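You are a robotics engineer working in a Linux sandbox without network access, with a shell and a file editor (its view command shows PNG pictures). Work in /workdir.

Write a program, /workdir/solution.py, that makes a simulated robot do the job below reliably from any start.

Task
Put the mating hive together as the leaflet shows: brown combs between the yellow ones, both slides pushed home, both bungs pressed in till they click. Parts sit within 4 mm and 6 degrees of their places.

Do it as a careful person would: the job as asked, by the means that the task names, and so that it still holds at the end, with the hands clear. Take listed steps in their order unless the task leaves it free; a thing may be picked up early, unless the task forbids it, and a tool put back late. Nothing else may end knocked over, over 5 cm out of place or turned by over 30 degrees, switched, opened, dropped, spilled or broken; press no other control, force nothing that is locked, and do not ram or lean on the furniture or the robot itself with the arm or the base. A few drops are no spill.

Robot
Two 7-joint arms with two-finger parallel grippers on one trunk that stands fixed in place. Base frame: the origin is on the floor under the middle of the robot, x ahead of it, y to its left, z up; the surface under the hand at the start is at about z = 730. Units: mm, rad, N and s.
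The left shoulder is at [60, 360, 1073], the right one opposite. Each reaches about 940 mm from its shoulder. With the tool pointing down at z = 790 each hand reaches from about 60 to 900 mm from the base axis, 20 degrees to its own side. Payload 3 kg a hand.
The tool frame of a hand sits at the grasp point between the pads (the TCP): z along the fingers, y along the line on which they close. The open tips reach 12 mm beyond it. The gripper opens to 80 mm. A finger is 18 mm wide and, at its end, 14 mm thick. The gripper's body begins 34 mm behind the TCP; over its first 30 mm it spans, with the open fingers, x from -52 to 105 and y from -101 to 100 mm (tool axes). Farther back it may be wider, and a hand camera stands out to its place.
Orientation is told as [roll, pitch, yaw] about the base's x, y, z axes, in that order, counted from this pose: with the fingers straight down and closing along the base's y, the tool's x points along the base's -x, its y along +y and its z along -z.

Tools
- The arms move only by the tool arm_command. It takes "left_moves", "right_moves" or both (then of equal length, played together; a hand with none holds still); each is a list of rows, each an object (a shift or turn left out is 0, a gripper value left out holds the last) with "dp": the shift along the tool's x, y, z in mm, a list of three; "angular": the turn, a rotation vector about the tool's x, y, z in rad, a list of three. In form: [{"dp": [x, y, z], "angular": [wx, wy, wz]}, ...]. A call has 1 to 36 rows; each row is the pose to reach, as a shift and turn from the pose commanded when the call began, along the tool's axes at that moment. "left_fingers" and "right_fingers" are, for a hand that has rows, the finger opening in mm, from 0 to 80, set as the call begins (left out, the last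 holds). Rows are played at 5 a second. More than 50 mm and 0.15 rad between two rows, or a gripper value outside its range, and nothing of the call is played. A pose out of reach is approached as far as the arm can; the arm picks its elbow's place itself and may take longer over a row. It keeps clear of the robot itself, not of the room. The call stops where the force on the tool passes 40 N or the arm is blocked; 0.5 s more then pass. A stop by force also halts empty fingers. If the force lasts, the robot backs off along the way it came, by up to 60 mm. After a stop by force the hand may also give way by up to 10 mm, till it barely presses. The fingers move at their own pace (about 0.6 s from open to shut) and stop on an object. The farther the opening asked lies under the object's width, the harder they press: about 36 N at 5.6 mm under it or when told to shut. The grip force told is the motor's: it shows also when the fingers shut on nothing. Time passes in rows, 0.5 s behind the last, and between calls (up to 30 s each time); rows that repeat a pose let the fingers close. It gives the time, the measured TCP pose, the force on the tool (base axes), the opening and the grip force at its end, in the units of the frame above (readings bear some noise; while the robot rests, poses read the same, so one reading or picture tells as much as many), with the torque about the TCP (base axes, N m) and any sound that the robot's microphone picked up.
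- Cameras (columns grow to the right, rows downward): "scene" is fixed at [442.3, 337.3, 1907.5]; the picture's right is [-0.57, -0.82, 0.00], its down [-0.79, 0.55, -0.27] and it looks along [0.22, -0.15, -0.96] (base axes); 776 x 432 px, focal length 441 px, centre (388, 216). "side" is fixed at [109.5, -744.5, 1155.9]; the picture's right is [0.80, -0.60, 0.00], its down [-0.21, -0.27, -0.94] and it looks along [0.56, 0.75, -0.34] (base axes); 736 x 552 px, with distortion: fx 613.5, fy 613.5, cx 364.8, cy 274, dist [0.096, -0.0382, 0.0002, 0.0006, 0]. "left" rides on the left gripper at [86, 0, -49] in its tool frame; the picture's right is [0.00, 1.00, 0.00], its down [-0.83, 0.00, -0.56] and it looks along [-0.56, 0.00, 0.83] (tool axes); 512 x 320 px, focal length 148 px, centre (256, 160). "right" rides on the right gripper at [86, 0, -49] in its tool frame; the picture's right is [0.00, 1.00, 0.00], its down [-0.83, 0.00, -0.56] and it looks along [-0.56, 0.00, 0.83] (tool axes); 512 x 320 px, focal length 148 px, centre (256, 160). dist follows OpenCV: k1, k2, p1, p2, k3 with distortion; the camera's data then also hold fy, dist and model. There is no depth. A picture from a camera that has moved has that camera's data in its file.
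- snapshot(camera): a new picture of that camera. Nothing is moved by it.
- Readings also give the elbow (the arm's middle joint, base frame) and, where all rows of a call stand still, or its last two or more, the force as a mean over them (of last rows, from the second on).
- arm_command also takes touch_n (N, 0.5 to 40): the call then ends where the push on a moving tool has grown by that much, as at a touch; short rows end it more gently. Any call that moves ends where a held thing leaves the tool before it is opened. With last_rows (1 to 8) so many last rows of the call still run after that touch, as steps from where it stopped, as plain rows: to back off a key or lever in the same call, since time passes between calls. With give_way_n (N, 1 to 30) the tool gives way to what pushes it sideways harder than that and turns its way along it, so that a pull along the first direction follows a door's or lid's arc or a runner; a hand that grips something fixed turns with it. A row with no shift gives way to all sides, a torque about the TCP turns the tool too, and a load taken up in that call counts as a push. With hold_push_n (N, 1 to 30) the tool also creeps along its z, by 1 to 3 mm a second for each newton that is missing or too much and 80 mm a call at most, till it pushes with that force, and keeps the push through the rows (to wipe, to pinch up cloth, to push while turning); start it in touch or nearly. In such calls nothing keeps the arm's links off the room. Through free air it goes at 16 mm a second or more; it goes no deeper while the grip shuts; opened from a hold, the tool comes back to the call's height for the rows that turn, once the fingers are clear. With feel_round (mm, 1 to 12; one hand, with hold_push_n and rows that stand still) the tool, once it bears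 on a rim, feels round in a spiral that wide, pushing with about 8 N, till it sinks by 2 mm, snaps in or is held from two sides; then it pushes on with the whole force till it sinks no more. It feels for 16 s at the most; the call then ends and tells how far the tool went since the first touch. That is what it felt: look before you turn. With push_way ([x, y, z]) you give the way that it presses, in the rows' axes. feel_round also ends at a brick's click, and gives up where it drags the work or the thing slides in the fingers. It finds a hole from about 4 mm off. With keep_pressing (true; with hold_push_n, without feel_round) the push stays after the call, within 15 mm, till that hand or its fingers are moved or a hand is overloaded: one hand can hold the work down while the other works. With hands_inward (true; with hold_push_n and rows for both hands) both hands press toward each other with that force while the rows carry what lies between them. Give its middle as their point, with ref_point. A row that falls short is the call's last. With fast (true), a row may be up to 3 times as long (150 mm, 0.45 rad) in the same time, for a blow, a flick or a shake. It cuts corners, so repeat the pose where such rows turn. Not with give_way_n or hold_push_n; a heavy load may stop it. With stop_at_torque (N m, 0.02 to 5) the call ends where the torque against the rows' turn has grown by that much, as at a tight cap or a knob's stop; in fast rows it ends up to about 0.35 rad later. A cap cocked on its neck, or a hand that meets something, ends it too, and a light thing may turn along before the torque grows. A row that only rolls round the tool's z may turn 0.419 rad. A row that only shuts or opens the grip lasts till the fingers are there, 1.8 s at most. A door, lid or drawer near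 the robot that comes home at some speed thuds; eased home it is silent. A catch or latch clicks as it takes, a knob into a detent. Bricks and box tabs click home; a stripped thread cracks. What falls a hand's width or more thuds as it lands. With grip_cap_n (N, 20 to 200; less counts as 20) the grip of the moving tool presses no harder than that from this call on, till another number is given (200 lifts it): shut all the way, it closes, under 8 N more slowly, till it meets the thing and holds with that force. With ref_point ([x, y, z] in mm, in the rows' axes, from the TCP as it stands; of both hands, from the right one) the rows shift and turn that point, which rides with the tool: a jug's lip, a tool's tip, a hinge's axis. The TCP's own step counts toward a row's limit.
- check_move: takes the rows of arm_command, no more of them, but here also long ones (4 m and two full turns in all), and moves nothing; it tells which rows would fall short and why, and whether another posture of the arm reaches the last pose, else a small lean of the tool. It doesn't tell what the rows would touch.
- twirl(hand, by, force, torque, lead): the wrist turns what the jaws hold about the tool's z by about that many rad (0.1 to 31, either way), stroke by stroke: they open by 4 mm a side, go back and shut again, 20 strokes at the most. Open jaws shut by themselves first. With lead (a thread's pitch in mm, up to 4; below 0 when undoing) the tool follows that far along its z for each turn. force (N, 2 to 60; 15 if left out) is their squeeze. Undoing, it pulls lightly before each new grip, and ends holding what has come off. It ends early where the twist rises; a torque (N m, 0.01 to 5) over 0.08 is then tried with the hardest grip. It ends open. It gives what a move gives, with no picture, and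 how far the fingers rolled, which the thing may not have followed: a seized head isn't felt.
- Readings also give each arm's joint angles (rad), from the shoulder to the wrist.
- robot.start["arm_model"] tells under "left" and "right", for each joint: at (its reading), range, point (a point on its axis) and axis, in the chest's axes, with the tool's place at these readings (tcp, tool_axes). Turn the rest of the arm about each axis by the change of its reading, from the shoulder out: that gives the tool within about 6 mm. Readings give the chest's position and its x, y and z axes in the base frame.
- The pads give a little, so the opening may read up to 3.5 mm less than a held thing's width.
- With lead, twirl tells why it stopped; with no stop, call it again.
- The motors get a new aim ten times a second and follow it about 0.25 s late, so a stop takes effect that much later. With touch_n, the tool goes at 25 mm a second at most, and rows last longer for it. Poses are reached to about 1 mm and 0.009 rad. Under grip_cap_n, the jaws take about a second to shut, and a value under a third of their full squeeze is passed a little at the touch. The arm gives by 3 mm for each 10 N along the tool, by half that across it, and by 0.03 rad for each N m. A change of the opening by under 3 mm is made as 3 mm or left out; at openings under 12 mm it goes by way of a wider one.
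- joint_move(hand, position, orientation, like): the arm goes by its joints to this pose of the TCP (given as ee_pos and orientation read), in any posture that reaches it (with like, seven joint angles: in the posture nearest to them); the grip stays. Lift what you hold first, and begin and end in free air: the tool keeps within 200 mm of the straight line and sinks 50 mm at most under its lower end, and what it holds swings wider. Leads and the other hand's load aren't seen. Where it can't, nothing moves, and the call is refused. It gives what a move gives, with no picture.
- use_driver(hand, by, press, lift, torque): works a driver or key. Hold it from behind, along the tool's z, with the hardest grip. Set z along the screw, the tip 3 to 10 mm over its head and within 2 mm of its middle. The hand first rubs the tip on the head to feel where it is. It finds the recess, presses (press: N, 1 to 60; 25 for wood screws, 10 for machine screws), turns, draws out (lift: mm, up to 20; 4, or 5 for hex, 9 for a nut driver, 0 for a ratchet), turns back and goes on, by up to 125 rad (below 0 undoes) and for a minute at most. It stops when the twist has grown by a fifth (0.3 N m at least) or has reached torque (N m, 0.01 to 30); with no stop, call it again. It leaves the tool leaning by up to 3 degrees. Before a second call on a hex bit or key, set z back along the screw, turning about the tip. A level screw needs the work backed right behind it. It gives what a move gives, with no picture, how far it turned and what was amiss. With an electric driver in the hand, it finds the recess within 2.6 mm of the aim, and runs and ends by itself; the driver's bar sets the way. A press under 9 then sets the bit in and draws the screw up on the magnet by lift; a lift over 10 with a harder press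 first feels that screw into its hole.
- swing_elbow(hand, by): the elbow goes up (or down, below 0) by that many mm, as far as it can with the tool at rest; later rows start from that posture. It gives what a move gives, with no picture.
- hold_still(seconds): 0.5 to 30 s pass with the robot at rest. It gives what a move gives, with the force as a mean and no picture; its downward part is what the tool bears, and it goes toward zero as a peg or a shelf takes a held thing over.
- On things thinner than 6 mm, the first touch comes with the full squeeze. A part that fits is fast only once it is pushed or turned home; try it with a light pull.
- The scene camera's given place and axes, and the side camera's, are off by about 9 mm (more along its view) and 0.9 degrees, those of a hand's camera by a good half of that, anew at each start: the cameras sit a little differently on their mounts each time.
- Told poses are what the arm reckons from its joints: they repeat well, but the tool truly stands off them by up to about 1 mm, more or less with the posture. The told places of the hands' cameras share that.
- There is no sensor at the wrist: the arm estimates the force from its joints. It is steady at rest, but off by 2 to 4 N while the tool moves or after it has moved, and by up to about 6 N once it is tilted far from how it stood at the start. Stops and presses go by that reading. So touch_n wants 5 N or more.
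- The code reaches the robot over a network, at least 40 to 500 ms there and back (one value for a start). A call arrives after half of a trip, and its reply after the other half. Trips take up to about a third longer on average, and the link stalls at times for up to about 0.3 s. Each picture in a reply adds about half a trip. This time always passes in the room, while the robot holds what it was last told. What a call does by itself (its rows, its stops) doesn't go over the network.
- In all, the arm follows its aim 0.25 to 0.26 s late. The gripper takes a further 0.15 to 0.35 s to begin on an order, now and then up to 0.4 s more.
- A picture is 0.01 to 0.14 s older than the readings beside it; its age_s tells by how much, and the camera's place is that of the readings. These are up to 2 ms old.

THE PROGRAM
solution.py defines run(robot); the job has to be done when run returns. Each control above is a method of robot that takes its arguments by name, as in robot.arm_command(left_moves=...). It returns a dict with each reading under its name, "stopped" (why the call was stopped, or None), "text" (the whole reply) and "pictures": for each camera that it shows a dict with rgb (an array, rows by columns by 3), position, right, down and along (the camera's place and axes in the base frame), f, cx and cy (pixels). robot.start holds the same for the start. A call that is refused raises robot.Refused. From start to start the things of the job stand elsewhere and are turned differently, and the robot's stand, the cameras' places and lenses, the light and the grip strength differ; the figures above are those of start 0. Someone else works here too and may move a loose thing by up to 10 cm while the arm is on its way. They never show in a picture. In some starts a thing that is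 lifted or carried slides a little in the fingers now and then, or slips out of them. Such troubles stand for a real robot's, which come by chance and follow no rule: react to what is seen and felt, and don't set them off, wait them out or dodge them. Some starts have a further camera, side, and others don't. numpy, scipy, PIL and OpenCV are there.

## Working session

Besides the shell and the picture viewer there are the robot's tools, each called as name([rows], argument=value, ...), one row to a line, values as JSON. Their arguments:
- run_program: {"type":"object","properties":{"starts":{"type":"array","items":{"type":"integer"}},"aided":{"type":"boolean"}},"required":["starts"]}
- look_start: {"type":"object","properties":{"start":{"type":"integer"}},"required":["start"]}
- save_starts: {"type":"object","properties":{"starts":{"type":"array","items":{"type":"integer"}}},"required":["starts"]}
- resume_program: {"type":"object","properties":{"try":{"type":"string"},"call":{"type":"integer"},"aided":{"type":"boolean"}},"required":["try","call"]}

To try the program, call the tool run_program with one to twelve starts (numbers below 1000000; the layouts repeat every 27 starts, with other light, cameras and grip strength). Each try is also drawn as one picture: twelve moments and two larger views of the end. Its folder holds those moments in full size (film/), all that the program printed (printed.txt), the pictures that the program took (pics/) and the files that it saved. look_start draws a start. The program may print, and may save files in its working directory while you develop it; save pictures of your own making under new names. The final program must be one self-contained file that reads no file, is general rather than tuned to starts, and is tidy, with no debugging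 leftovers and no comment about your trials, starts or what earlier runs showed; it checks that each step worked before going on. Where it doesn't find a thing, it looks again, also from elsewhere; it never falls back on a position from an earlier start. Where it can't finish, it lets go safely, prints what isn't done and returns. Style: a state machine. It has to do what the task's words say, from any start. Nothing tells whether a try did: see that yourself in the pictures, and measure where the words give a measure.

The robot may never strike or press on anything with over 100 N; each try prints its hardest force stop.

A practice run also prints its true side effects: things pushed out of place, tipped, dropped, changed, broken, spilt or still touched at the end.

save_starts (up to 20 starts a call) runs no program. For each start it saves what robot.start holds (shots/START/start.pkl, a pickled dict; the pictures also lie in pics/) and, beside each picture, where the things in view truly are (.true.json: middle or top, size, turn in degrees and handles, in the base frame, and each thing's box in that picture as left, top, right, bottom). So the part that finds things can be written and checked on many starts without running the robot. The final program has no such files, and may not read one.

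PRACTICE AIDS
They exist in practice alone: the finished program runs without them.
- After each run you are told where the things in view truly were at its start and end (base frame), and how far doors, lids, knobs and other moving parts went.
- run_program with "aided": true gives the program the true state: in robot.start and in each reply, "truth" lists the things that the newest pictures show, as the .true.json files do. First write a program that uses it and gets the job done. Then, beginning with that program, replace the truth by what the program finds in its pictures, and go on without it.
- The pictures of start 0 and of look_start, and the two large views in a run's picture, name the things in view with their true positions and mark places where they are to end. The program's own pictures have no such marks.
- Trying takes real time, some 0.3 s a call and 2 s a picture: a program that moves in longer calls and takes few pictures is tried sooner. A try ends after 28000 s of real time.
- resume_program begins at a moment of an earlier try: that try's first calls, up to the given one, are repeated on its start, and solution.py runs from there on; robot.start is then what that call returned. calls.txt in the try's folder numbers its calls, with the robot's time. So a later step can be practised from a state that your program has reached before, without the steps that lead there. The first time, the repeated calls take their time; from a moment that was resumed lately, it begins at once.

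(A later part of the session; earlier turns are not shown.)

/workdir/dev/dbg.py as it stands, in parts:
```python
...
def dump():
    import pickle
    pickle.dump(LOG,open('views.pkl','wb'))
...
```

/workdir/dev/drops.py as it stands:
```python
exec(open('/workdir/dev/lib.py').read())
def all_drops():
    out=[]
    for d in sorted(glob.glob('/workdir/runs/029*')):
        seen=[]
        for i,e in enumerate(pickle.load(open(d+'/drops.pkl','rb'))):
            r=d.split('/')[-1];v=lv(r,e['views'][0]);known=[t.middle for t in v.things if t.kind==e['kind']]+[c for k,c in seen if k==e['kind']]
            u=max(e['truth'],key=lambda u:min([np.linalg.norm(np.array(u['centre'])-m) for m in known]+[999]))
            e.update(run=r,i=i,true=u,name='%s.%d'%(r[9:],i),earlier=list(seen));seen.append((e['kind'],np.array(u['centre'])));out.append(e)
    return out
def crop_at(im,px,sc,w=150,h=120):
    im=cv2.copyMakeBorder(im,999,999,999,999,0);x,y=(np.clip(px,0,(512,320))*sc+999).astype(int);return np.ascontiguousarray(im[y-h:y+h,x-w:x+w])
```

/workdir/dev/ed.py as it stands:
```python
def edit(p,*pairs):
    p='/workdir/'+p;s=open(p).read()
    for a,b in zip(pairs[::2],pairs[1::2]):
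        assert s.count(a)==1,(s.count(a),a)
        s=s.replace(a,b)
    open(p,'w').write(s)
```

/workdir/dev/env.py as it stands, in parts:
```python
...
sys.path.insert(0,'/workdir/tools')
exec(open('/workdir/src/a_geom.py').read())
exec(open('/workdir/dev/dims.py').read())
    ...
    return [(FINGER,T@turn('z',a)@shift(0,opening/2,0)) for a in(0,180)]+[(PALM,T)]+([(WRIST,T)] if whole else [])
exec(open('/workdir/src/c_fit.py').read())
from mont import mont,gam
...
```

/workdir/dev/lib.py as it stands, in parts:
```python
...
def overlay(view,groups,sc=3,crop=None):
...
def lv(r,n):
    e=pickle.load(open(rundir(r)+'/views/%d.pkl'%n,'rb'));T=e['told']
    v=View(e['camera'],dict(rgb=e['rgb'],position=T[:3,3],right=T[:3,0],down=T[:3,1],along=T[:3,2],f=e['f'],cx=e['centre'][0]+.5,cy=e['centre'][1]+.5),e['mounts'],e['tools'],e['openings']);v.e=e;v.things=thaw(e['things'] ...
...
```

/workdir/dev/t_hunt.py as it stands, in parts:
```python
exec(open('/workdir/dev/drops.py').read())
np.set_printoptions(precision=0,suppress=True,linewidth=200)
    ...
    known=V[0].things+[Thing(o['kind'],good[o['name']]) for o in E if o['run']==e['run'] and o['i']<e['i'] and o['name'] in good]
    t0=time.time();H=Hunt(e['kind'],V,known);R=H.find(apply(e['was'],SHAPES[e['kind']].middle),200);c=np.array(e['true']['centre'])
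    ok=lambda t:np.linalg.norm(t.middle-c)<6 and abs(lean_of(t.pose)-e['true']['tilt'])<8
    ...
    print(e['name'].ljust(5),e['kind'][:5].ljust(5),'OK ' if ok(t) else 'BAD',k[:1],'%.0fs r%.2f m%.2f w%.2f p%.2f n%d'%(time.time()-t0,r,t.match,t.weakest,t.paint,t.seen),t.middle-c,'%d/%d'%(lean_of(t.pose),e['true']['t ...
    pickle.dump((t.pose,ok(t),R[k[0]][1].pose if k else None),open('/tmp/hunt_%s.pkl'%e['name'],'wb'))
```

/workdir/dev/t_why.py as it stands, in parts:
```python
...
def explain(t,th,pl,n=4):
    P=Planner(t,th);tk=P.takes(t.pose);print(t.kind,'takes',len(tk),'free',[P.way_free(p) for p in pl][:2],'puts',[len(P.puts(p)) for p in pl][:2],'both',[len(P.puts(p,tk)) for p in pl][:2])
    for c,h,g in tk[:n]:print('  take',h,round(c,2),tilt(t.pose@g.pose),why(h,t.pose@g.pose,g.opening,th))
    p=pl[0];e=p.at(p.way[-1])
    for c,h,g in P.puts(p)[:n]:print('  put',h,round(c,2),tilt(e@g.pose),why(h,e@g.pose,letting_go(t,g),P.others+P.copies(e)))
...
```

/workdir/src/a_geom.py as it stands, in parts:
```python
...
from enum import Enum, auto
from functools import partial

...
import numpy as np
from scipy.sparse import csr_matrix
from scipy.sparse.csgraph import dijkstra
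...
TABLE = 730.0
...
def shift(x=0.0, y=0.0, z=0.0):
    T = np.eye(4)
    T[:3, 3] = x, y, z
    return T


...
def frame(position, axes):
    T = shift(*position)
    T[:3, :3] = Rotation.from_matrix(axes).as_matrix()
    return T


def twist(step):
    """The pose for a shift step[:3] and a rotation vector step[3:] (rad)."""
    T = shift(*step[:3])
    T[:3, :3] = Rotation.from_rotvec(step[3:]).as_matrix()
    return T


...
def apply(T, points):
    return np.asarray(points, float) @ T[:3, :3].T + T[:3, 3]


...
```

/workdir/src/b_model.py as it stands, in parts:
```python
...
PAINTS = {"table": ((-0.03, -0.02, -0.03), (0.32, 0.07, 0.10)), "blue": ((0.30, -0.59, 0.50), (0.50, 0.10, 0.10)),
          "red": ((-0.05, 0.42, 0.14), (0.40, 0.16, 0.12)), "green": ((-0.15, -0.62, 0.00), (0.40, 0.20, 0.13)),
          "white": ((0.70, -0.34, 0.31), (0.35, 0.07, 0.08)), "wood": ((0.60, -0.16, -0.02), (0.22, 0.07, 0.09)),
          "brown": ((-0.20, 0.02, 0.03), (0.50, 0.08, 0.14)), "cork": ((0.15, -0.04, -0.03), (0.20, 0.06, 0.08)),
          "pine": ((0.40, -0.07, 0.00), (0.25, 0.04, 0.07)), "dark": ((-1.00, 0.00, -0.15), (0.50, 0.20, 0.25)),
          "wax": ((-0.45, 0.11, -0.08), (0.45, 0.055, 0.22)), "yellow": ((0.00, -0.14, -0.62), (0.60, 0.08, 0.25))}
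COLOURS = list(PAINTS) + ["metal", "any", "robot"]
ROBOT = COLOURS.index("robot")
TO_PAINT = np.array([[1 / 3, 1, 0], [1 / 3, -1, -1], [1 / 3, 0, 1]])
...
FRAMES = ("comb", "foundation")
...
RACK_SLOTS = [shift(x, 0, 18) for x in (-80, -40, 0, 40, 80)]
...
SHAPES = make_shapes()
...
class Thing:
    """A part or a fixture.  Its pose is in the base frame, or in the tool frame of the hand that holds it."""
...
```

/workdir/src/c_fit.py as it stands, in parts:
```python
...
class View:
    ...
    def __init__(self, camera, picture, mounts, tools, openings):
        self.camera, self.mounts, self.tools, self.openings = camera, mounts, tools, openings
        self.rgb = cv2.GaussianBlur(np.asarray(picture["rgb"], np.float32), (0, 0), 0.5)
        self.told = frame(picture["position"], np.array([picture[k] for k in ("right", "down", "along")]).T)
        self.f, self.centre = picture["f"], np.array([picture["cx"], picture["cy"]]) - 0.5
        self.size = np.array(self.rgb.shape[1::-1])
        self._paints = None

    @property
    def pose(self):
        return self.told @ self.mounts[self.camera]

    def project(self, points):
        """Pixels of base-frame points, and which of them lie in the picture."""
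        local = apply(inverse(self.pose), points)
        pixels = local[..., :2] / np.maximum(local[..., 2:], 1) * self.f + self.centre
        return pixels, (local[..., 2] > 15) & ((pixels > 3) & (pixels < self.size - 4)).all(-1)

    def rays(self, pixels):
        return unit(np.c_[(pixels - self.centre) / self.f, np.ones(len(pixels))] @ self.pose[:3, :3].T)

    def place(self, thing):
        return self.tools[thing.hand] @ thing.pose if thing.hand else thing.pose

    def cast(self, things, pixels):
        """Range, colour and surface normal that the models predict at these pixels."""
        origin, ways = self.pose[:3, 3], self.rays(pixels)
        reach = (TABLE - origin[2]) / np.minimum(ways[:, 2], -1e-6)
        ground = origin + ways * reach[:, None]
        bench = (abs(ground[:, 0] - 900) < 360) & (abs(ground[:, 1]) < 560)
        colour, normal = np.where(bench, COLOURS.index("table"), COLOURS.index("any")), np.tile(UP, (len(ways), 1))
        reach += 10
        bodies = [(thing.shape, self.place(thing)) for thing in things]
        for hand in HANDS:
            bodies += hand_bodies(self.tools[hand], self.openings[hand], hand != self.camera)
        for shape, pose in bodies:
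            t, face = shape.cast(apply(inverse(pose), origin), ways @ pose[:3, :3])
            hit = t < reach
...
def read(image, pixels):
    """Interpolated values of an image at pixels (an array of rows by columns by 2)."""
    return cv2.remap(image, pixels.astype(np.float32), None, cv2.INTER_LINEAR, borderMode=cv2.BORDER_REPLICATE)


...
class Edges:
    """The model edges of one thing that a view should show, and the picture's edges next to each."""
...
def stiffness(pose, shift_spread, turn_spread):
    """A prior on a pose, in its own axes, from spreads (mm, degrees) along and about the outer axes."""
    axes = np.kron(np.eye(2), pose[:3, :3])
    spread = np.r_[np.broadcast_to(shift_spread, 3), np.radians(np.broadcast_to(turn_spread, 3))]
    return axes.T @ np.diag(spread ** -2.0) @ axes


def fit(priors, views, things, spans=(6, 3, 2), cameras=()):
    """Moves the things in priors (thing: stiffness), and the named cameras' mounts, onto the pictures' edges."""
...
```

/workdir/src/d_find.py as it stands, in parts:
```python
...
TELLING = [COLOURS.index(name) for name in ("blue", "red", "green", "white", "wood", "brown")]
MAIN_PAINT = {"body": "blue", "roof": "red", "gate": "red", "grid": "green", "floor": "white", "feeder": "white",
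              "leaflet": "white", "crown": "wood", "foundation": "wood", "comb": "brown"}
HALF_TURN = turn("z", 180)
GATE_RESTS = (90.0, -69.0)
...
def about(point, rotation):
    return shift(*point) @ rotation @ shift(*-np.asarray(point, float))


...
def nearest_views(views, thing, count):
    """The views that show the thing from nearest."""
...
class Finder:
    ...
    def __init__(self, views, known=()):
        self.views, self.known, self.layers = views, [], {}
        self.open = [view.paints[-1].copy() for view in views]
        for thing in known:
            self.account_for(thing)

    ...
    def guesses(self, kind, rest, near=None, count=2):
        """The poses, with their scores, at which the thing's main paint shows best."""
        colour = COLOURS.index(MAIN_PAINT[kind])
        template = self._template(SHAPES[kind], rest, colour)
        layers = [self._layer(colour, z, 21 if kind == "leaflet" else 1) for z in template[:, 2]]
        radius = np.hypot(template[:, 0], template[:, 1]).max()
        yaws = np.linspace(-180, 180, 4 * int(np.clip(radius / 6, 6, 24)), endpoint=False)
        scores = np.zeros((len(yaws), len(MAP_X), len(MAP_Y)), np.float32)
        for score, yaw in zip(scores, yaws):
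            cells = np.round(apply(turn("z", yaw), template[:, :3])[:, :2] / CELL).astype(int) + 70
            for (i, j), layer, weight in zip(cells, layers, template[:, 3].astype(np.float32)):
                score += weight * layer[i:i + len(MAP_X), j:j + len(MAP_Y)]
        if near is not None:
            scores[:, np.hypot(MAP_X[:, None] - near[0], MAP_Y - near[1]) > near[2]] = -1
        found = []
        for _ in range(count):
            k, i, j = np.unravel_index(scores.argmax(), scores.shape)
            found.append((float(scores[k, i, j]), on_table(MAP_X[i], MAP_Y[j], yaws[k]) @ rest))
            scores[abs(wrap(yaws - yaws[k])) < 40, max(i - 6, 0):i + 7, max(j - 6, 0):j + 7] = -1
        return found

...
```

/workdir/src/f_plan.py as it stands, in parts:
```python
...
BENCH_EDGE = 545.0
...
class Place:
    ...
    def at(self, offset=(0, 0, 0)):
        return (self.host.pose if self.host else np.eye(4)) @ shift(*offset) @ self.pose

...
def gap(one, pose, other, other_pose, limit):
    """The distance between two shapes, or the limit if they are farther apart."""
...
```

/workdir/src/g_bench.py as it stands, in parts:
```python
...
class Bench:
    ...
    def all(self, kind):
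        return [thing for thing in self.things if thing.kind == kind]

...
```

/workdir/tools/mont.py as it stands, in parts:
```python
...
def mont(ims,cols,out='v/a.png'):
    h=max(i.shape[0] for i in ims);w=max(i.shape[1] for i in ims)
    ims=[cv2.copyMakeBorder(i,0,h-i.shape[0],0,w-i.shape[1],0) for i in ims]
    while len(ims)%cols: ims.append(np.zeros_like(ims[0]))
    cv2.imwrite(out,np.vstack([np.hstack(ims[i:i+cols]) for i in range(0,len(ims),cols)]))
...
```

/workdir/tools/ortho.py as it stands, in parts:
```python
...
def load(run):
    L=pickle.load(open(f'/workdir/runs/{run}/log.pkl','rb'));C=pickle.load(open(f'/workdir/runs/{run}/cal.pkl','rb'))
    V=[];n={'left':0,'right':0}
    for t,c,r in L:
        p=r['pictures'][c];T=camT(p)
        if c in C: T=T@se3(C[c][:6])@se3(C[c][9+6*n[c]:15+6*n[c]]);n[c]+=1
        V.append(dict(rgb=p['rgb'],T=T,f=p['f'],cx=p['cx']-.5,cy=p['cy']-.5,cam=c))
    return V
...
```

```bash
cd /workdir && cat > src/d_hunt.py <<'EOF'


class Hunt:
    """Searches for a fallen thing, however it lies, by what the things that are known don't explain."""

    def __init__(self, kind, views, known):
        self.kind, self.shape, self.views, self.known = kind, SHAPES[kind], views, known
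        self.random = np.random.default_rng(0)
        chosen = self.random.permutation(len(self.shape.skin))[:120]
        self.skin, self.normals = self.shape.skin[chosen] - self.shape.middle, self.shape.skin_normals[chosen]
        self.maps = self._evidence()

    def _evidence(self):
        """For every other pixel of each view: the range of what is known there, and how much likelier its colour
        is on the fallen thing than among all the pixels that should show the same paint."""
        reaches, cells, tally = [], [], np.zeros((len(COLOURS), 32, 32, 32))
        pitch = np.array([0.1, 0.025, 0.05]) * (2 if self.kind in ("gate", "grid", "roof") else 1)
        for view in self.views:
            pixels = np.stack(np.meshgrid(*(np.arange(0, n, 2.0) for n in view.size)), -1)
            reach, colour = (a.reshape(pixels.shape[:2]) for a in view.cast(self.known, pixels.reshape(-1, 2))[:2])
            logs = cv2.blur(view.logs, (3, 3))[::2, ::2]
            if self.kind == "bung":  # It differs from the bench only by its light and shade.
                logs[..., 0] -= median_filter(logs[..., 0], 17) * (colour == 0)
            reaches.append(reach)
            cells.append((colour, *np.clip(logs / pitch + 16.5, 0, 31).astype(int).transpose(2, 0, 1)))
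            np.add.at(tally, cells[-1], 1)
        usual = gaussian_filter(tally, (0, 1, 1, 1)) / (tally.sum((1, 2, 3), keepdims=True) + 1)
        grid = (np.moveaxis(np.indices((32, 32, 32)), 0, -1) - 16) * pitch
        own = sum(np.exp(-0.5 * (((grid - mean) / spread) ** 2).sum(-1)) * (pitch / spread).prod() / 16
                  for mean, spread in map(PAINTS.get, LOOKS[self.kind]))
        evidence = (own - usual) / (own + usual + 1e-5)
        evidence[ROBOT] = 0
        return [(reach, evidence[cell]) for reach, cell in zip(reaches, cells)]

    def _seen(self, points, normals=None):
        """The evidence at these points, over the views that show them."""
        total = 0
        for view, (reach, evidence) in zip(self.views, self.maps):
            pixels, inside = view.project(points)
            j, i = np.moveaxis((pixels * inside[..., None] / 2 + 0.5).astype(int), -1, 0)
            way = view.pose[:3, 3] - points
            distance = np.linalg.norm(way, axis=-1)
            facing = 1 if normals is None else np.maximum((way * normals).sum(-1), 0) / distance
            total = total + evidence[i, j] * facing * (inside & (distance < reach[i, j] + 3)) * 250 / np.maximum(distance, 250)
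        return total

    def _score(self, middles, turns):
        axes = turns.as_matrix().transpose(0, 2, 1)
        points = self.skin @ axes + middles[:, None]
        sunk = np.maximum(TABLE - points[..., 2].min(1), 0)
        return self._seen(points, self.normals @ axes).mean(1) - sunk / 40

    def poses(self, last, radius, count=1600):
        """The poses round the last known one that explain the most, by a random search that narrows down."""
        points = np.r_[last[:2, 3], TABLE + 100] + self.random.uniform(-1, 1, (150000, 3)) * (radius, radius, 100)
        points = points[points[:, 0] > BENCH_EDGE - 40]
        middles = self.random.permutation(points[np.argsort(-self._seen(points))[:int(count * self.shape.radius / 15)]])[:count]
        turns = Rotation.from_quat(Rotation.from_matrix(last[:3, :3]).as_quat()
                                   + self.random.normal(size=(count, 4)) * np.geomspace(0.1, 10, count)[:, None])
        for stage, spread in enumerate((1.0, 0.6, 0.35, 0.2, 0.1)):
            scores = self._score(middles, turns)
            for _ in range(12 + 14 * stage):
                steps = self.random.normal(size=(len(scores), 6)) * spread * self.random.random((len(scores), 1))
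                trial = middles + steps[:, :3] * self.shape.radius / 3, Rotation.from_rotvec(steps[:, 3:] / 2) * turns
                tried = self._score(*trial)
                better = (tried > scores)[:, None]
                middles, scores = np.where(better, trial[0], middles), np.maximum(scores, tried)
                turns = Rotation.from_quat(np.where(better, trial[1].as_quat(), turns.as_quat()))
            keep, quats = [], turns.as_quat()
            for k in np.argsort(-scores):  # The best ones go on, but only a few at each spot and none twice.
                near = np.linalg.norm(middles[keep] - middles[k], axis=1) < self.shape.radius / 2
                if near.sum() < len(scores) / 8 and not (near & (abs(quats[keep] @ quats[k]) > 0.98)).any():
                    keep.append(k)
            keep = keep[:len(scores) // 2]
            middles, turns = middles[keep], turns[keep]
        return [frame(middle, axes) @ shift(*-self.shape.middle) for middle, axes in zip(middles, turns.as_matrix())]

    def _paint(self, pose):
        return self._score(apply(pose, [self.shape.middle]), Rotation.from_matrix(pose[None, :3, :3]))[0]

    def rated(self, pose):
        """A candidate that is fitted from that pose, after how well its edges and paints hold, less what it overlaps."""
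        thing = Thing(self.kind, pose)
        fit({thing: stiffness(pose, 8, 10)}, nearest_views(self.views, thing, 5), self.known + [thing], (7, 4, 2))
        thing.paint = self._paint(thing.pose)
        overlap = -min(gap(self.shape, thing.pose, other.shape, other.pose, 0) for other in self.known)
        return (thing.match + thing.weakest) * max(thing.paint + 0.2, 0.01) ** 0.3 * thing.seen ** 0.15 * 0.95 ** max(overlap - 3, 0), thing

    def find(self, last, radius):
        pool = [self.rated(pose) for pose in self.poses(last, radius)[:40]]
        for count in (4, 2, 1):
            pool.sort(key=lambda entry: -entry[0])
            for _, thing in pool[:count]:
                turned = [thing.pose @ about(self.shape.middle, frame([0, 0, 0], axes)) for axes in Rotation.create_group("O").as_matrix()]
                jolted = [thing.pose @ about(self.shape.middle, twist(self.random.normal(size=6) * (4, 4, 4, 0.1, 0.1, 0.1))) for _ in range(4)]
                pool += map(self.rated, sorted(turned, key=self._paint)[-8:] + jolted)
        return sorted(pool, key=lambda entry: -entry[0])
EOF
cat > /tmp/e6.py <<'EOF'
exec(open('/workdir/dev/ed.py').read())
edit('src/a_geom.py','from scipy.sparse import csr_matrix','from scipy.ndimage import gaussian_filter, median_filter\nfrom scipy.sparse import csr_matrix')
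edit('src/c_fit.py','''        self._paints = None

''','''
''','''    @property
    def paints(self):
        """For each pixel: how likely each paint is, then the log brightness, then whether no hand hides it."""
        if self._paints is None:
            coarse = np.stack(np.meshgrid(*(np.arange(1.5, n, 4) for n in self.size)), -1)
            colour = self.cast([], coarse.reshape(-1, 2))[1].reshape(coarse.shape[:2])
            free = cv2.erode((colour != ROBOT).astype(np.float32), np.ones((3, 3)))
            logs = np.log(self.rgb + 6) @ TO_PAINT.astype(np.float32)
            bench = read(logs, coarse)[(colour == 0) & (free > 0)]
            typical = np.array([4.2, 0.46, -0.47])
            for width in (0.15, 0.08, 0.05, 0.05):
                weight = np.exp(-0.5 * (((bench - typical) / [6 * width, width, 1.5 * width]) ** 2).sum(1))
                typical = (weight @ bench + typical) / (weight.sum() + 1)
            logs -= typical
            odds = np.stack([np.exp(-0.5 * (((logs - np.float32(mean)) / np.float32(spread)) ** 2).sum(2))
                             for mean, spread in PAINTS.values()], 2)
            rivals = odds[..., :COLOURS.index("brown")].sum(2, keepdims=True) + 0.01
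            free = cv2.resize(free, tuple(self.size), interpolation=cv2.INTER_NEAREST)
            self._paints = [np.ascontiguousarray(layer) for layer in
                            np.dstack([np.minimum(odds / rivals, 1), logs[..., 0], free]).transpose(2, 0, 1)]
        return self._paints
''','''    @cached_property
    def masks(self):
        """For each pixel: whether no hand hides it, and whether the bench lies behind it."""
        coarse = np.stack(np.meshgrid(*(np.arange(1.5, n, 4) for n in self.size)), -1)
        colour = self.cast([], coarse.reshape(-1, 2))[1].reshape(coarse.shape[:2])
        free = cv2.erode((colour != ROBOT).astype(np.float32), np.ones((3, 3)))
        return [cv2.resize(mask, tuple(self.size), interpolation=cv2.INTER_NEAREST) for mask in (free, free * (colour == 0))]

    @cached_property
    def logs(self):
        """Each pixel's colour against the bench's, in the terms of the paints."""
        logs = np.log(self.rgb + 6) @ TO_PAINT.astype(np.float32)
        bench = cv2.blur(logs, (2, 2))[2::4, 2::4][self.masks[1][2::4, 2::4] > 0]
        typical = np.array([4.2, 0.46, -0.47])
        for width in (0.15, 0.08, 0.05, 0.05):
            weight = np.exp(-0.5 * (((bench - typical) / [6 * width, width, 1.5 * width]) ** 2).sum(1))
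            typical = (weight @ bench + typical) / (weight.sum() + 1)
        return logs - typical.astype(np.float32)

    @cached_property
    def paints(self):
        """For each pixel: how likely each paint is, and last its brightness."""
        odds = [np.exp(-0.5 * (((self.logs - np.float32(mean)) / np.float32(spread)) ** 2).sum(2))
                for mean, spread in PAINTS.values()]
        rivals = sum(odds[:COLOURS.index("brown")]) + 0.01
        return [np.minimum(layer / rivals, 1) for layer in odds] + [self.logs[..., 0].copy()]
''')
edit('src/a_geom.py','from functools import partial','from functools import cached_property, partial')
edit('src/d_find.py','view.paints[-1].copy()','view.masks[0].copy()',
'''MAIN_PAINT = {"body": "blue", "roof": "red", "gate": "red", "grid": "green", "floor": "white", "feeder": "white",
              "leaflet": "white", "crown": "wood", "foundation": "wood", "comb": "brown"}
''','''# The paints by which each kind is found, the main one first.
LOOKS = {"body": ("blue",), "roof": ("red", "blue", "wood"), "gate": ("red",), "grid": ("green",), "floor": ("white", "wood"),
         "feeder": ("white",), "leaflet": ("white",), "crown": ("wood",), "foundation": ("wood", "yellow"),
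         "comb": ("brown", "wax"), "bung": ("cork",)}
''','COLOURS.index(MAIN_PAINT[kind])','COLOURS.index(LOOKS[kind][0])')
edit('dev/t_hunt.py',"H.find(apply(e['was'],SHAPES[e['kind']].middle),200)","H.find(e['was'],200)")
EOF
python /tmp/e6.py; time dev/th
```

```text
4.6   bung  OK  [0] 12s r2.18 m0.69 w0.56 p0.44 n102 [-0. -1. -0.] 1/0 
4.7   bung  BAD [] 11s r1.81 m0.61 w0.51 p0.30 n94 [126. -54. 135.] 70/0 
8.6   bung  BAD [] 10s r0.58 m0.24 w0.20 p0.12 n55 [-226.  -82.   13.] 107/180 
8.7   bung  BAD [] 11s r0.44 m0.16 w0.16 p0.10 n96 [-67. -76.  -4.] 170/93 
4.3   comb  BAD [] 16s r1.40 m0.56 w0.47 p0.13 n299 [13. 28.  9.] 125/8 
4.4   comb  OK  [0] 14s r2.15 m0.65 w0.62 p0.08 n427 [-1. -1. -4.] 81/82 
4.5   comb  BAD [] 14s r2.64 m0.70 w0.65 p0.29 n374 [ -31. -265.  -56.] 81/0 
8.3   comb  OK  [0] 15s r3.19 m0.70 w0.63 p0.77 n364 [-0.  0. -1.] 82/83 
8.4   comb  BAD [] 16s r3.01 m0.70 w0.66 p0.59 n323 [ 191. -135.  -47.] 82/41 
8.5   comb  OK  [0] 14s r2.94 m0.69 w0.64 p0.57 n328 [-0.  1. -2.] 90/89 
4.2   feede OK  [0] 19s r3.01 m0.74 w0.72 p0.17 n930 [-1.  0.  0.] 0/0 
8.2   feede BAD [] 11s r1.28 m0.68 w0.42 p0.00 n67 [-144. -160.  178.] 56/0 
4.0   gate  OK  [0] 15s r2.51 m0.73 w0.64 p0.42 n141 [ 1.  0. -1.] 66/68 
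8.0   gate  OK  [0] 13s r3.36 m0.75 w0.69 p0.81 n272 [-0.  1. -0.] 71/72 
4.1   grid  OK  [0] 15s r2.75 m0.70 w0.59 p0.45 n372 [-0. -0. -0.] 90/90 
8.1   grid  BAD [15] 15s r2.71 m0.68 w0.61 p0.38 n434 [-1. -0. -1.] 134/46 r2.69 m0.67 w0.61 p0.37
20.7  bung  OK  [0] 11s r2.45 m0.73 w0.63 p0.50 n103 [-1.  0.  0.] 93/93 
20.8  bung  BAD [] 11s r2.13 m0.76 w0.65 p0.22 n90 [ -86. -158.    3.] 93/44 
24.4  bung  BAD [] 13s r1.62 m0.53 w0.50 p0.22 n113 [-3. -1.  7.] 128/0 
24.5  bung  BAD [] 12s r1.95 m0.60 w0.52 p0.43 n100 [ 1. -1.  3.] 72/0 
16.3  comb  OK  [0] 15s r3.04 m0.70 w0.68 p0.48 n408 [ 1. -1. -1.] 34/35 
16.5  comb  OK  [0] 13s r2.86 m0.68 w0.59 p0.59 n359 [ 1. -0. -1.] 90/90 
19.3  comb  BAD [] 15s r1.82 m0.50 w0.35 p0.38 n474 [ -4. -18.   8.] 153/0 
19.4  comb  BAD [] 14s r1.75 m0.49 w0.42 p0.40 n354 [ 24. -40. -34.] 92/19 
19.5  comb  BAD [] 14s r2.97 m0.67 w0.65 p0.53 n432 [  76. -221.  -73.] 22/100 
20.2  comb  OK  [0] 16s r2.64 m0.74 w0.71 p0.19 n357 [-1. -1. -0.] 81/82 
20.3  comb  BAD [] 16s r2.34 m0.75 w0.66 p0.14 n238 [  90. -133.   16.] 82/81 
20.4  comb  BAD [28] 15s r2.87 m0.67 w0.65 p0.48 n385 [-158.  -52.   14.] 86/97 r2.67 m0.67 w0.61 p0.43
24.2  comb  BAD [] 17s r1.21 m0.56 w0.47 p0.03 n250 [  8.  28. -18.] 152/1 
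24.3  comb  BAD [] 16s r1.05 m0.50 w0.41 p0.01 n268 [ 21. -40. -58.] 83/40 
19.2  feede OK  [0] 22s r2.97 m0.74 w0.69 p0.26 n621 [-2.  3. -1.] 92/89 
16.6  found OK  [0] 13s r2.87 m0.77 w0.70 p0.33 n307 [-1. -0.  0.] 97/97 
19.6  found OK  [0] 15s r2.41 m0.70 w0.66 p0.12 n424 [ 1.  1. -1.] 36/36 
20.5  found BAD [] 12s r1.29 m0.65 w0.51 p0.01 n45 [-108.  149.  143.] 57/3 
20.6  found BAD [] 17s r1.57 m0.46 w0.45 p0.10 n417 [-18. -49. -54.] 76/0 
16.0  gate  OK  [0] 13s r3.59 m0.77 w0.69 p0.96 n307 [ 0. -0. -2.] 90/91 
19.0  gate  OK  [0] 12s r2.27 m0.75 w0.62 p0.38 n85 [ 1. -0. -1.] 90/90 
20.0  gate  OK  [0] 13s r3.36 m0.77 w0.71 p0.65 n326 [-1. -0. -1.] 90/90 
24.0  gate  OK  [0] 13s r3.00 m0.78 w0.70 p0.40 n296 [ 1. -1. -1.] 62/64 
16.1  grid  BAD [] 14s r1.47 m0.50 w0.46 p0.09 n257 [-18.  22. -74.] 37/41 
20.1  grid  OK  [0] 15s r2.25 m0.68 w0.60 p0.11 n444 [-1. -0. -0.] 45/46 
24.1  grid  OK  [0] 14s r2.68 m0.71 w0.61 p0.50 n223 [ 1. -2. -3.] 91/90 
real	4m58.155s
user	9m41.657s
sys	0m0.573s
```

```bash
cd /workdir && python - <<'EOF'
import pickle,glob
good={}
for f in glob.glob('/tmp/hunt_*.pkl'):
    p,ok,alt=pickle.load(open(f,'rb'))
    if alt is not None: good[f[10:-4]]=alt
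pickle.dump(good,open('dev/good.pkl','wb'));print(sorted(good))
EOF
cat > src/d_hunt.py <<'EOF'


class Hunt:
    """Searches for a fallen thing, however it lies, by the colours and edges that the known things don't explain."""

    def __init__(self, kind, views, known):
        self.kind, self.shape, self.views, self.known = kind, SHAPES[kind], views, known
        self.random = np.random.default_rng(0)
        self.skin = self.random.permutation(len(self.shape.skin))[:70]
        self.rims = self.random.permutation(np.flatnonzero(np.prod(self.shape.edge_sides, 1).sum(1) < 0.85))[:70]
        grids = [np.stack(np.meshgrid(*(np.arange(0, n, 2.0) for n in view.size)), -1) for view in views]
        casts = [[a.reshape(grid.shape[:2]) for a in view.cast(known, grid.reshape(-1, 2))[:2]] for view, grid in zip(views, grids)]
        self.reaches, colours = zip(*casts)
        self.stains = self._stains(colours)
        self.lines = [self._lines(view, *cast) for view, cast in zip(views, casts)]

    def _stains(self, colours):
        """How much likelier each pixel's colour is on the fallen thing than on what should be there."""
        pitch = np.array([0.1, 0.025, 0.05]) * (2 if self.kind in ("gate", "grid", "roof") else 1)
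        cells = [(colour, *np.clip(cv2.blur(view.logs, (3, 3))[::2, ::2] / pitch + 16.5, 0, 31).astype(int).transpose(2, 0, 1))
                 for view, colour in zip(self.views, colours)]
        tally = np.zeros((len(COLOURS), 32, 32, 32))
        for cell in cells:
            np.add.at(tally, cell, 1)
        usual = gaussian_filter(tally, (0, 1, 1, 1)) / (tally.sum((1, 2, 3), keepdims=True) + 1)
        grid, own = (np.moveaxis(np.indices((32, 32, 32)), 0, -1) - 16) * pitch, 0
        for k, (name, (mean, spread)) in enumerate(PAINTS.items()):
            misses = ((grid - mean) / spread) ** 2
            usual[k] *= np.exp(-misses[..., 1:].sum(-1) / 4)
            own = own + (name in LOOKS[self.kind]) * np.exp(-misses.sum(-1) / 2) * (pitch / spread).prod() / 16
        evidence = (own - usual - 1e-6) / (own + usual + 1e-5)
        evidence[ROBOT] = 0
        return [evidence[cell] for cell in cells]

    @staticmethod
    def _lines(view, reach, colour):
        """The edges that aren't those of known things: complex numbers whose angle is twice the edge's."""
        slopes = [cv2.Sobel(view.logs * np.float32([1, 2.5, 1.5]), -1, dx, 1 - dx) / 8 for dx in (1, 0)]
        lines = -((slopes[0] + 1j * slopes[1]) ** 2).sum(2)
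        lines /= abs(lines) + 0.03 ** 2
        lines = gaussian_filter(lines, 1.3)[::2, ::2]
        known = sum(cv2.morphologyEx(np.float32(layer), cv2.MORPH_GRADIENT, np.ones((3, 3))) for layer in (colour, np.log(reach) * 8))
        return lines * np.where(known > 0.9, 0.2, 1) * (colour != ROBOT)

    def _shown(self, points):
        """For each view: the points' pixels, their cells in its maps, the ways to it, and how much each counts."""
        for view, reach in zip(self.views, self.reaches):
            pixels, inside = view.project(points)
            cells = tuple(np.moveaxis((pixels[..., ::-1] * inside[..., None] / 2 + 0.5).astype(int), -1, 0))
            way = view.pose[:3, 3] - points
            distance = np.sqrt(np.einsum("...i,...i", way, way))
            yield pixels, cells, way / distance[..., None], (inside & (distance < reach[cells] + 3)) * 250 / np.maximum(distance, 250)

    def _score(self, middles, turns, edges=1.0):
        shape, axes = self.shape, turns.as_matrix().transpose(0, 2, 1)
        skin, normals = (shape.skin[self.skin] - shape.middle) @ axes + middles[:, None], shape.skin_normals[self.skin] @ axes
        score = -np.maximum(TABLE - skin[..., 2].min(1), 0) / 40
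        for stains, (_, cells, ways, weight) in zip(self.stains, self._shown(skin)):
            score += (stains[cells] * weight * np.maximum(np.einsum("...i,...i", ways, normals), 0)).mean(1) * (0.3 if self.kind == "bung" else 1)
        if edges:
            rims = (shape.edge_points[self.rims] - shape.middle) @ axes + middles[:, None]
            ahead = rims + shape.edge_ways[self.rims] @ axes
            sides = [shape.edge_sides[self.rims, k] @ axes for k in (0, 1)]
            for view, lines, (pixels, cells, ways, weight) in zip(self.views, self.lines, self._shown(rims)):
                along = (view.project(ahead)[0] - pixels) @ [1, -1j]
                facing = np.maximum(*(np.einsum("...i,...i", ways, side) for side in sides)) > 0
                score += edges * (((lines[cells] * along ** 2).real / (abs(along) ** 2 + 0.01) - 0.08) * weight * facing).mean(1)
        return score

    def poses(self, last, radius, likely, count=1600):
        """The poses round the last known one that explain the most, by a random search that narrows down."""
        shape, random = self.shape, self.random
        points = np.r_[last[:2, 3], TABLE + 80] + random.uniform(-1, 1, (200000, 3)) * (radius, radius, 80)
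        points = points[points[:, 0] > BENCH_EDGE - 30]
        maps = [gaussian_filter(abs(lines), 2) * 3 + stains * 0.3 if self.kind == "bung" else stains for lines, stains in zip(self.lines, self.stains)]
        promise = sum(layer[cells] * weight for layer, (_, cells, _, weight) in zip(maps, self._shown(points)))
        middles = random.permutation(points[np.argsort(-promise)[:int(count * shape.radius / 10)]])[:count]
        quats = Rotation.from_matrix(last[:3, :3]).as_quat() + random.normal(size=(count, 4)) * np.geomspace(0.1, 10, count)[:, None]
        for k, pose in enumerate(likely):
            middles[k::12] = apply(pose, shape.middle) + random.normal(size=middles[k::12].shape) * 12
            quats[k::12] = Rotation.from_matrix(pose[:3, :3]).as_quat() + random.normal(size=quats[k::12].shape) * 0.08
        turns = Rotation.from_quat(quats)
        for stage, spread in enumerate((1.0, 0.6, 0.35, 0.2, 0.1)):
            edges = stage / 2 + (self.kind == "bung")
            scores = self._score(middles, turns, edges)
            for _ in range(12 + 14 * stage):
                steps = random.normal(size=(len(scores), 6)) * spread * random.random((len(scores), 1))
                trial = middles + steps[:, :3] * shape.radius / 3, Rotation.from_rotvec(steps[:, 3:] / 2) * turns
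                tried = self._score(*trial, edges)
                better = (tried > scores)[:, None]
                middles, scores = np.where(better, trial[0], middles), np.maximum(scores, tried)
                turns = Rotation.from_quat(np.where(better, trial[1].as_quat(), turns.as_quat()))
            keep, quats = [], turns.as_quat()
            for k in np.argsort(-scores):  # The best ones go on, but only a few at each spot and none twice.
                near = np.linalg.norm(middles[keep] - middles[k], axis=1) < shape.radius / 2
                if near.sum() < len(scores) / 8 and not (near & (abs(quats[keep] @ quats[k]) > 0.99)).any():
                    keep.append(k)
            keep = keep[:len(scores) // 2]
            middles, turns = middles[keep], turns[keep]
        return [frame(middle, axes) @ shift(*-shape.middle) for middle, axes in zip(middles, turns.as_matrix())]

    def _merit(self, pose):
        return self._score(apply(pose, [self.shape.middle]), Rotation.from_matrix(pose[None, :3, :3]))[0]

    def rated(self, pose):
        """A candidate that is fitted from that pose, after how well its edges and paints hold, less what it overlaps."""
        thing = Thing(self.kind, pose)
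        fit({thing: stiffness(pose, 8, 10)}, nearest_views(self.views, thing, 5), self.known + [thing], (7, 4, 2))
        thing.paint = self._merit(thing.pose)
        overlap = -min(gap(self.shape, thing.pose, other.shape, other.pose, 0) for other in self.known)
        return (thing.match + thing.weakest) * max(thing.paint + 0.2, 0.01) ** 0.3 * thing.seen ** 0.15 * 0.95 ** max(overlap - 3, 0), thing

    def find(self, last, radius, likely=()):
        pool = [self.rated(pose) for pose in self.poses(last, radius, likely)[:40]]
        for count in (4, 2, 1):
            pool.sort(key=lambda entry: -entry[0])
            for _, thing in pool[:count]:
                turned = [thing.pose @ about(self.shape.middle, frame([0, 0, 0], axes)) for axes in Rotation.create_group("O").as_matrix()]
                jolted = [thing.pose @ about(self.shape.middle, twist(self.random.normal(size=6) * (4, 4, 4, 0.1, 0.1, 0.1))) for _ in range(4)]
                pool += map(self.rated, sorted(turned, key=self._merit)[-8:] + jolted)
        return sorted(pool, key=lambda entry: -entry[0])
EOF
cat > /tmp/e7.py <<'EOF'
exec(open('/workdir/dev/ed.py').read())
edit('src/a_geom.py','gaussian_filter, median_filter','gaussian_filter')
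edit('dev/t_hunt.py',"H.find(e['was'],200)","H.find(e['was'],200,likely)","    t0=time.time();",
"""    likely=[]
    if e['kind'] in FRAMES:
        rack=next(t for t in known if t.kind=='rack');free=[rack.pose@s for s in RACK_SLOTS if all(np.linalg.norm((rack.pose@s-t.pose)[:3,3])>10 for t in known if t.kind in FRAMES)];likely=free
    t0=time.time();""")
EOF
python /tmp/e7.py; time dev/th comb,foundation,bung,feeder,grid
```

```text
['16.0', '16.3', '16.5', '16.6', '19.0', '19.2', '19.6', '20.0', '20.1', '20.2', '20.4', '20.7', '24.0', '24.1', '4.0', '4.1', '4.2', '4.4', '4.6', '8.0', '8.1', '8.3', '8.5']
4.6   bung  OK  [0] 12s r2.82 m0.68 w0.56 p1.31 n99 [-0. -1. -0.] 1/0 
4.7   bung  OK  [0] 11s r2.70 m0.70 w0.62 p1.10 n69 [ 0.  0. -0.] 3/0 
8.6   bung  BAD [] 11s r1.43 m0.33 w0.31 p1.07 n126 [-71.  72.  53.] 121/180 
8.7   bung  OK  [0] 11s r2.19 m0.62 w0.50 p0.70 n110 [-1. -1. -0.] 94/93 
4.3   comb  OK  [0] 15s r3.94 m0.74 w0.66 p1.34 n435 [ 0.  1. -1.] 6/8 
4.4   comb  OK  [0] 14s r3.43 m0.65 w0.63 p1.10 n432 [-1. -1. -4.] 81/82 
4.5   comb  OK  [0] 15s r3.98 m0.72 w0.68 p1.29 n479 [-1.  0. -1.] 0/0 
8.3   comb  OK  [0] 14s r4.02 m0.70 w0.63 p1.89 n365 [-0.  0. -1.] 82/83 
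8.4   comb  OK  [0] 14s r3.91 m0.67 w0.63 p1.56 n499 [-1.  0. -1.] 40/41 
8.5   comb  OK  [0] 13s r3.70 m0.70 w0.63 p1.48 n329 [-0.  1. -2.] 90/89 
4.2   feede OK  [0] 20s r5.43 m0.74 w0.72 p2.45 n929 [-1.  0.  0.] 0/0 
8.2   feede OK  [0] 19s r5.01 m0.69 w0.65 p2.41 n929 [-1. -0.  0.] 0/0 
4.1   grid  OK  [0] 13s r4.04 m0.70 w0.59 p2.12 n367 [-0. -0. -0.] 89/90 
8.1   grid  BAD [22] 14s r4.37 m0.67 w0.61 p2.61 n438 [-1. -0. -1.] 134/46 r4.26 m0.67 w0.60 p2.53
20.7  bung  BAD [] 12s r2.33 m0.59 w0.51 p0.97 n108 [239.   7.  83.] 143/93 
20.8  bung  BAD [] 13s r2.09 m0.55 w0.45 p0.78 n140 [-42. 102.  31.] 93/44 
24.4  bung  OK  [0] 13s r2.59 m0.67 w0.59 p0.97 n90 [ 1. -1. -0.] 1/0 
24.5  bung  OK  [0] 14s r2.81 m0.70 w0.62 p1.09 n92 [-1. -0. -1.] 1/0 
16.3  comb  OK  [0] 19s r4.06 m0.70 w0.68 p1.60 n409 [ 1. -1. -1.] 34/35 
16.5  comb  OK  [0] 16s r3.68 m0.67 w0.60 p1.58 n374 [ 1. -1. -2.] 89/90 
19.3  comb  OK  [0] 17s r4.26 m0.71 w0.69 p1.71 n450 [ 0.  1. -1.] 0/0 
19.4  comb  OK  [0] 17s r4.06 m0.72 w0.66 p1.58 n411 [ 1. -0. -2.] 18/19 
19.5  comb  BAD [66] 17s r3.86 m0.67 w0.65 p1.55 n428 [  76. -222.  -73.] 22/100 r2.20 m0.52 w0.42 p1.27
20.2  comb  OK  [0] 16s r4.10 m0.74 w0.71 p1.48 n356 [-1. -1. -0.] 81/82 
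20.3  comb  OK  [0] 16s r3.78 m0.71 w0.66 p1.31 n376 [-1.  1. -1.] 81/81 
20.4  comb  BAD [31] 15s r3.79 m0.68 w0.66 p1.46 n385 [-158.  -52.   14.] 86/97 r3.46 m0.67 w0.62 p1.29
24.2  comb  OK  [0] 17s r3.43 m0.64 w0.56 p1.48 n389 [-1. -0. -0.] 0/1 
24.3  comb  OK  [0] 17s r3.69 m0.65 w0.61 p1.44 n495 [-0. -0. -1.] 39/40 
19.2  feede OK  [0] 25s r3.98 m0.73 w0.70 p0.99 n652 [-2.  1. -1.] 87/89 
16.6  found OK  [0] 16s r3.71 m0.76 w0.68 p1.58 n332 [-1. -0.  0.] 97/97 
19.6  found OK  [0] 17s r4.13 m0.73 w0.70 p1.51 n406 [ 1.  1. -1.] 36/36 
20.5  found OK  [0] 16s r3.62 m0.63 w0.60 p1.46 n489 [2. 3. 0.] 0/3 
20.6  found BAD [] 15s r2.45 m0.58 w0.53 p0.61 n308 [-160.  161. -117.] 10/0 
16.1  grid  BAD [10] 18s r2.60 m0.52 w0.36 p1.51 n447 [ 1.  1. -2.] 138/41 r2.57 m0.53 w0.37 p1.35
20.1  grid  OK  [0] 17s r4.12 m0.68 w0.60 p2.12 n445 [-1. -0. -0.] 45/46 
24.1  grid  OK  [0] 14s r3.15 m0.69 w0.61 p1.01 n249 [-1. -1.  0.] 87/90 
real	4m40.737s
user	9m6.785s
sys	0m0.352s
```

```bash
cd /workdir && ls src && wc -l src/*.py | tail -1 && cat > /tmp/g.py <<'EOF'
import pickle,glob
good=pickle.load(open('/workdir/dev/good.pkl','rb'))
for f in glob.glob('/tmp/hunt_*.pkl'):
    p,ok,alt=pickle.load(open(f,'rb'))
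    if alt is not None: good[f[10:-4]]=alt
pickle.dump(good,open('/workdir/dev/good.pkl','wb'));print(sorted(good))
EOF
python /tmp/g.py; cat > /tmp/s3.py <<'EOF'
exec(open('/workdir/dev/drops.py').read())
ims=[]
for e in all_drops():
    if e['name'] not in sys.argv[1].split(','): continue
    V=[lv(e['run'],n) for n in e['views'][2:]];c=np.array(e['true']['centre'])
    p,ok,alt=pickle.load(open('/tmp/hunt_%s.pkl'%e['name'],'rb'));t=Thing(e['kind'],p if alt is None else alt)
    for v in V:
        g=Edges(v,t,v.things+[t],2)
        im=crop_at(overlay(v,[g] if len(g.index) else [],2),v.project(c)[0],2,190,130);cv2.putText(im,e['name']+' '+e['kind'][:4],(3,18),0,.6,(0,255,255),2);ims.append(im)
mont(ims,4)
EOF
python /tmp/s3.py 16.1,8.6,20.8,20.6,8.1
```

```text
a_geom.py
b_model.py
c_fit.py
d_find.py
d_hunt.py
e_arm.py
f_plan.py
g_bench.py
h_job.py
z_run.py
  2091 total
['16.0', '16.1', '16.3', '16.5', '16.6', '19.0', '19.2', '19.3', '19.4', '19.5', '19.6', '20.0', '20.1', '20.2', '20.3', '20.4', '20.5', '20.7', '24.0', '24.1', '24.2', '24.3', '24.4', '24.5', '4.0', '4.1', '4.2', '4.3', '4.4', '4.5', '4.6', '4.7', '8.0', '8.1', '8.2', '8.3', '8.4', '8.5', '8.7']
```

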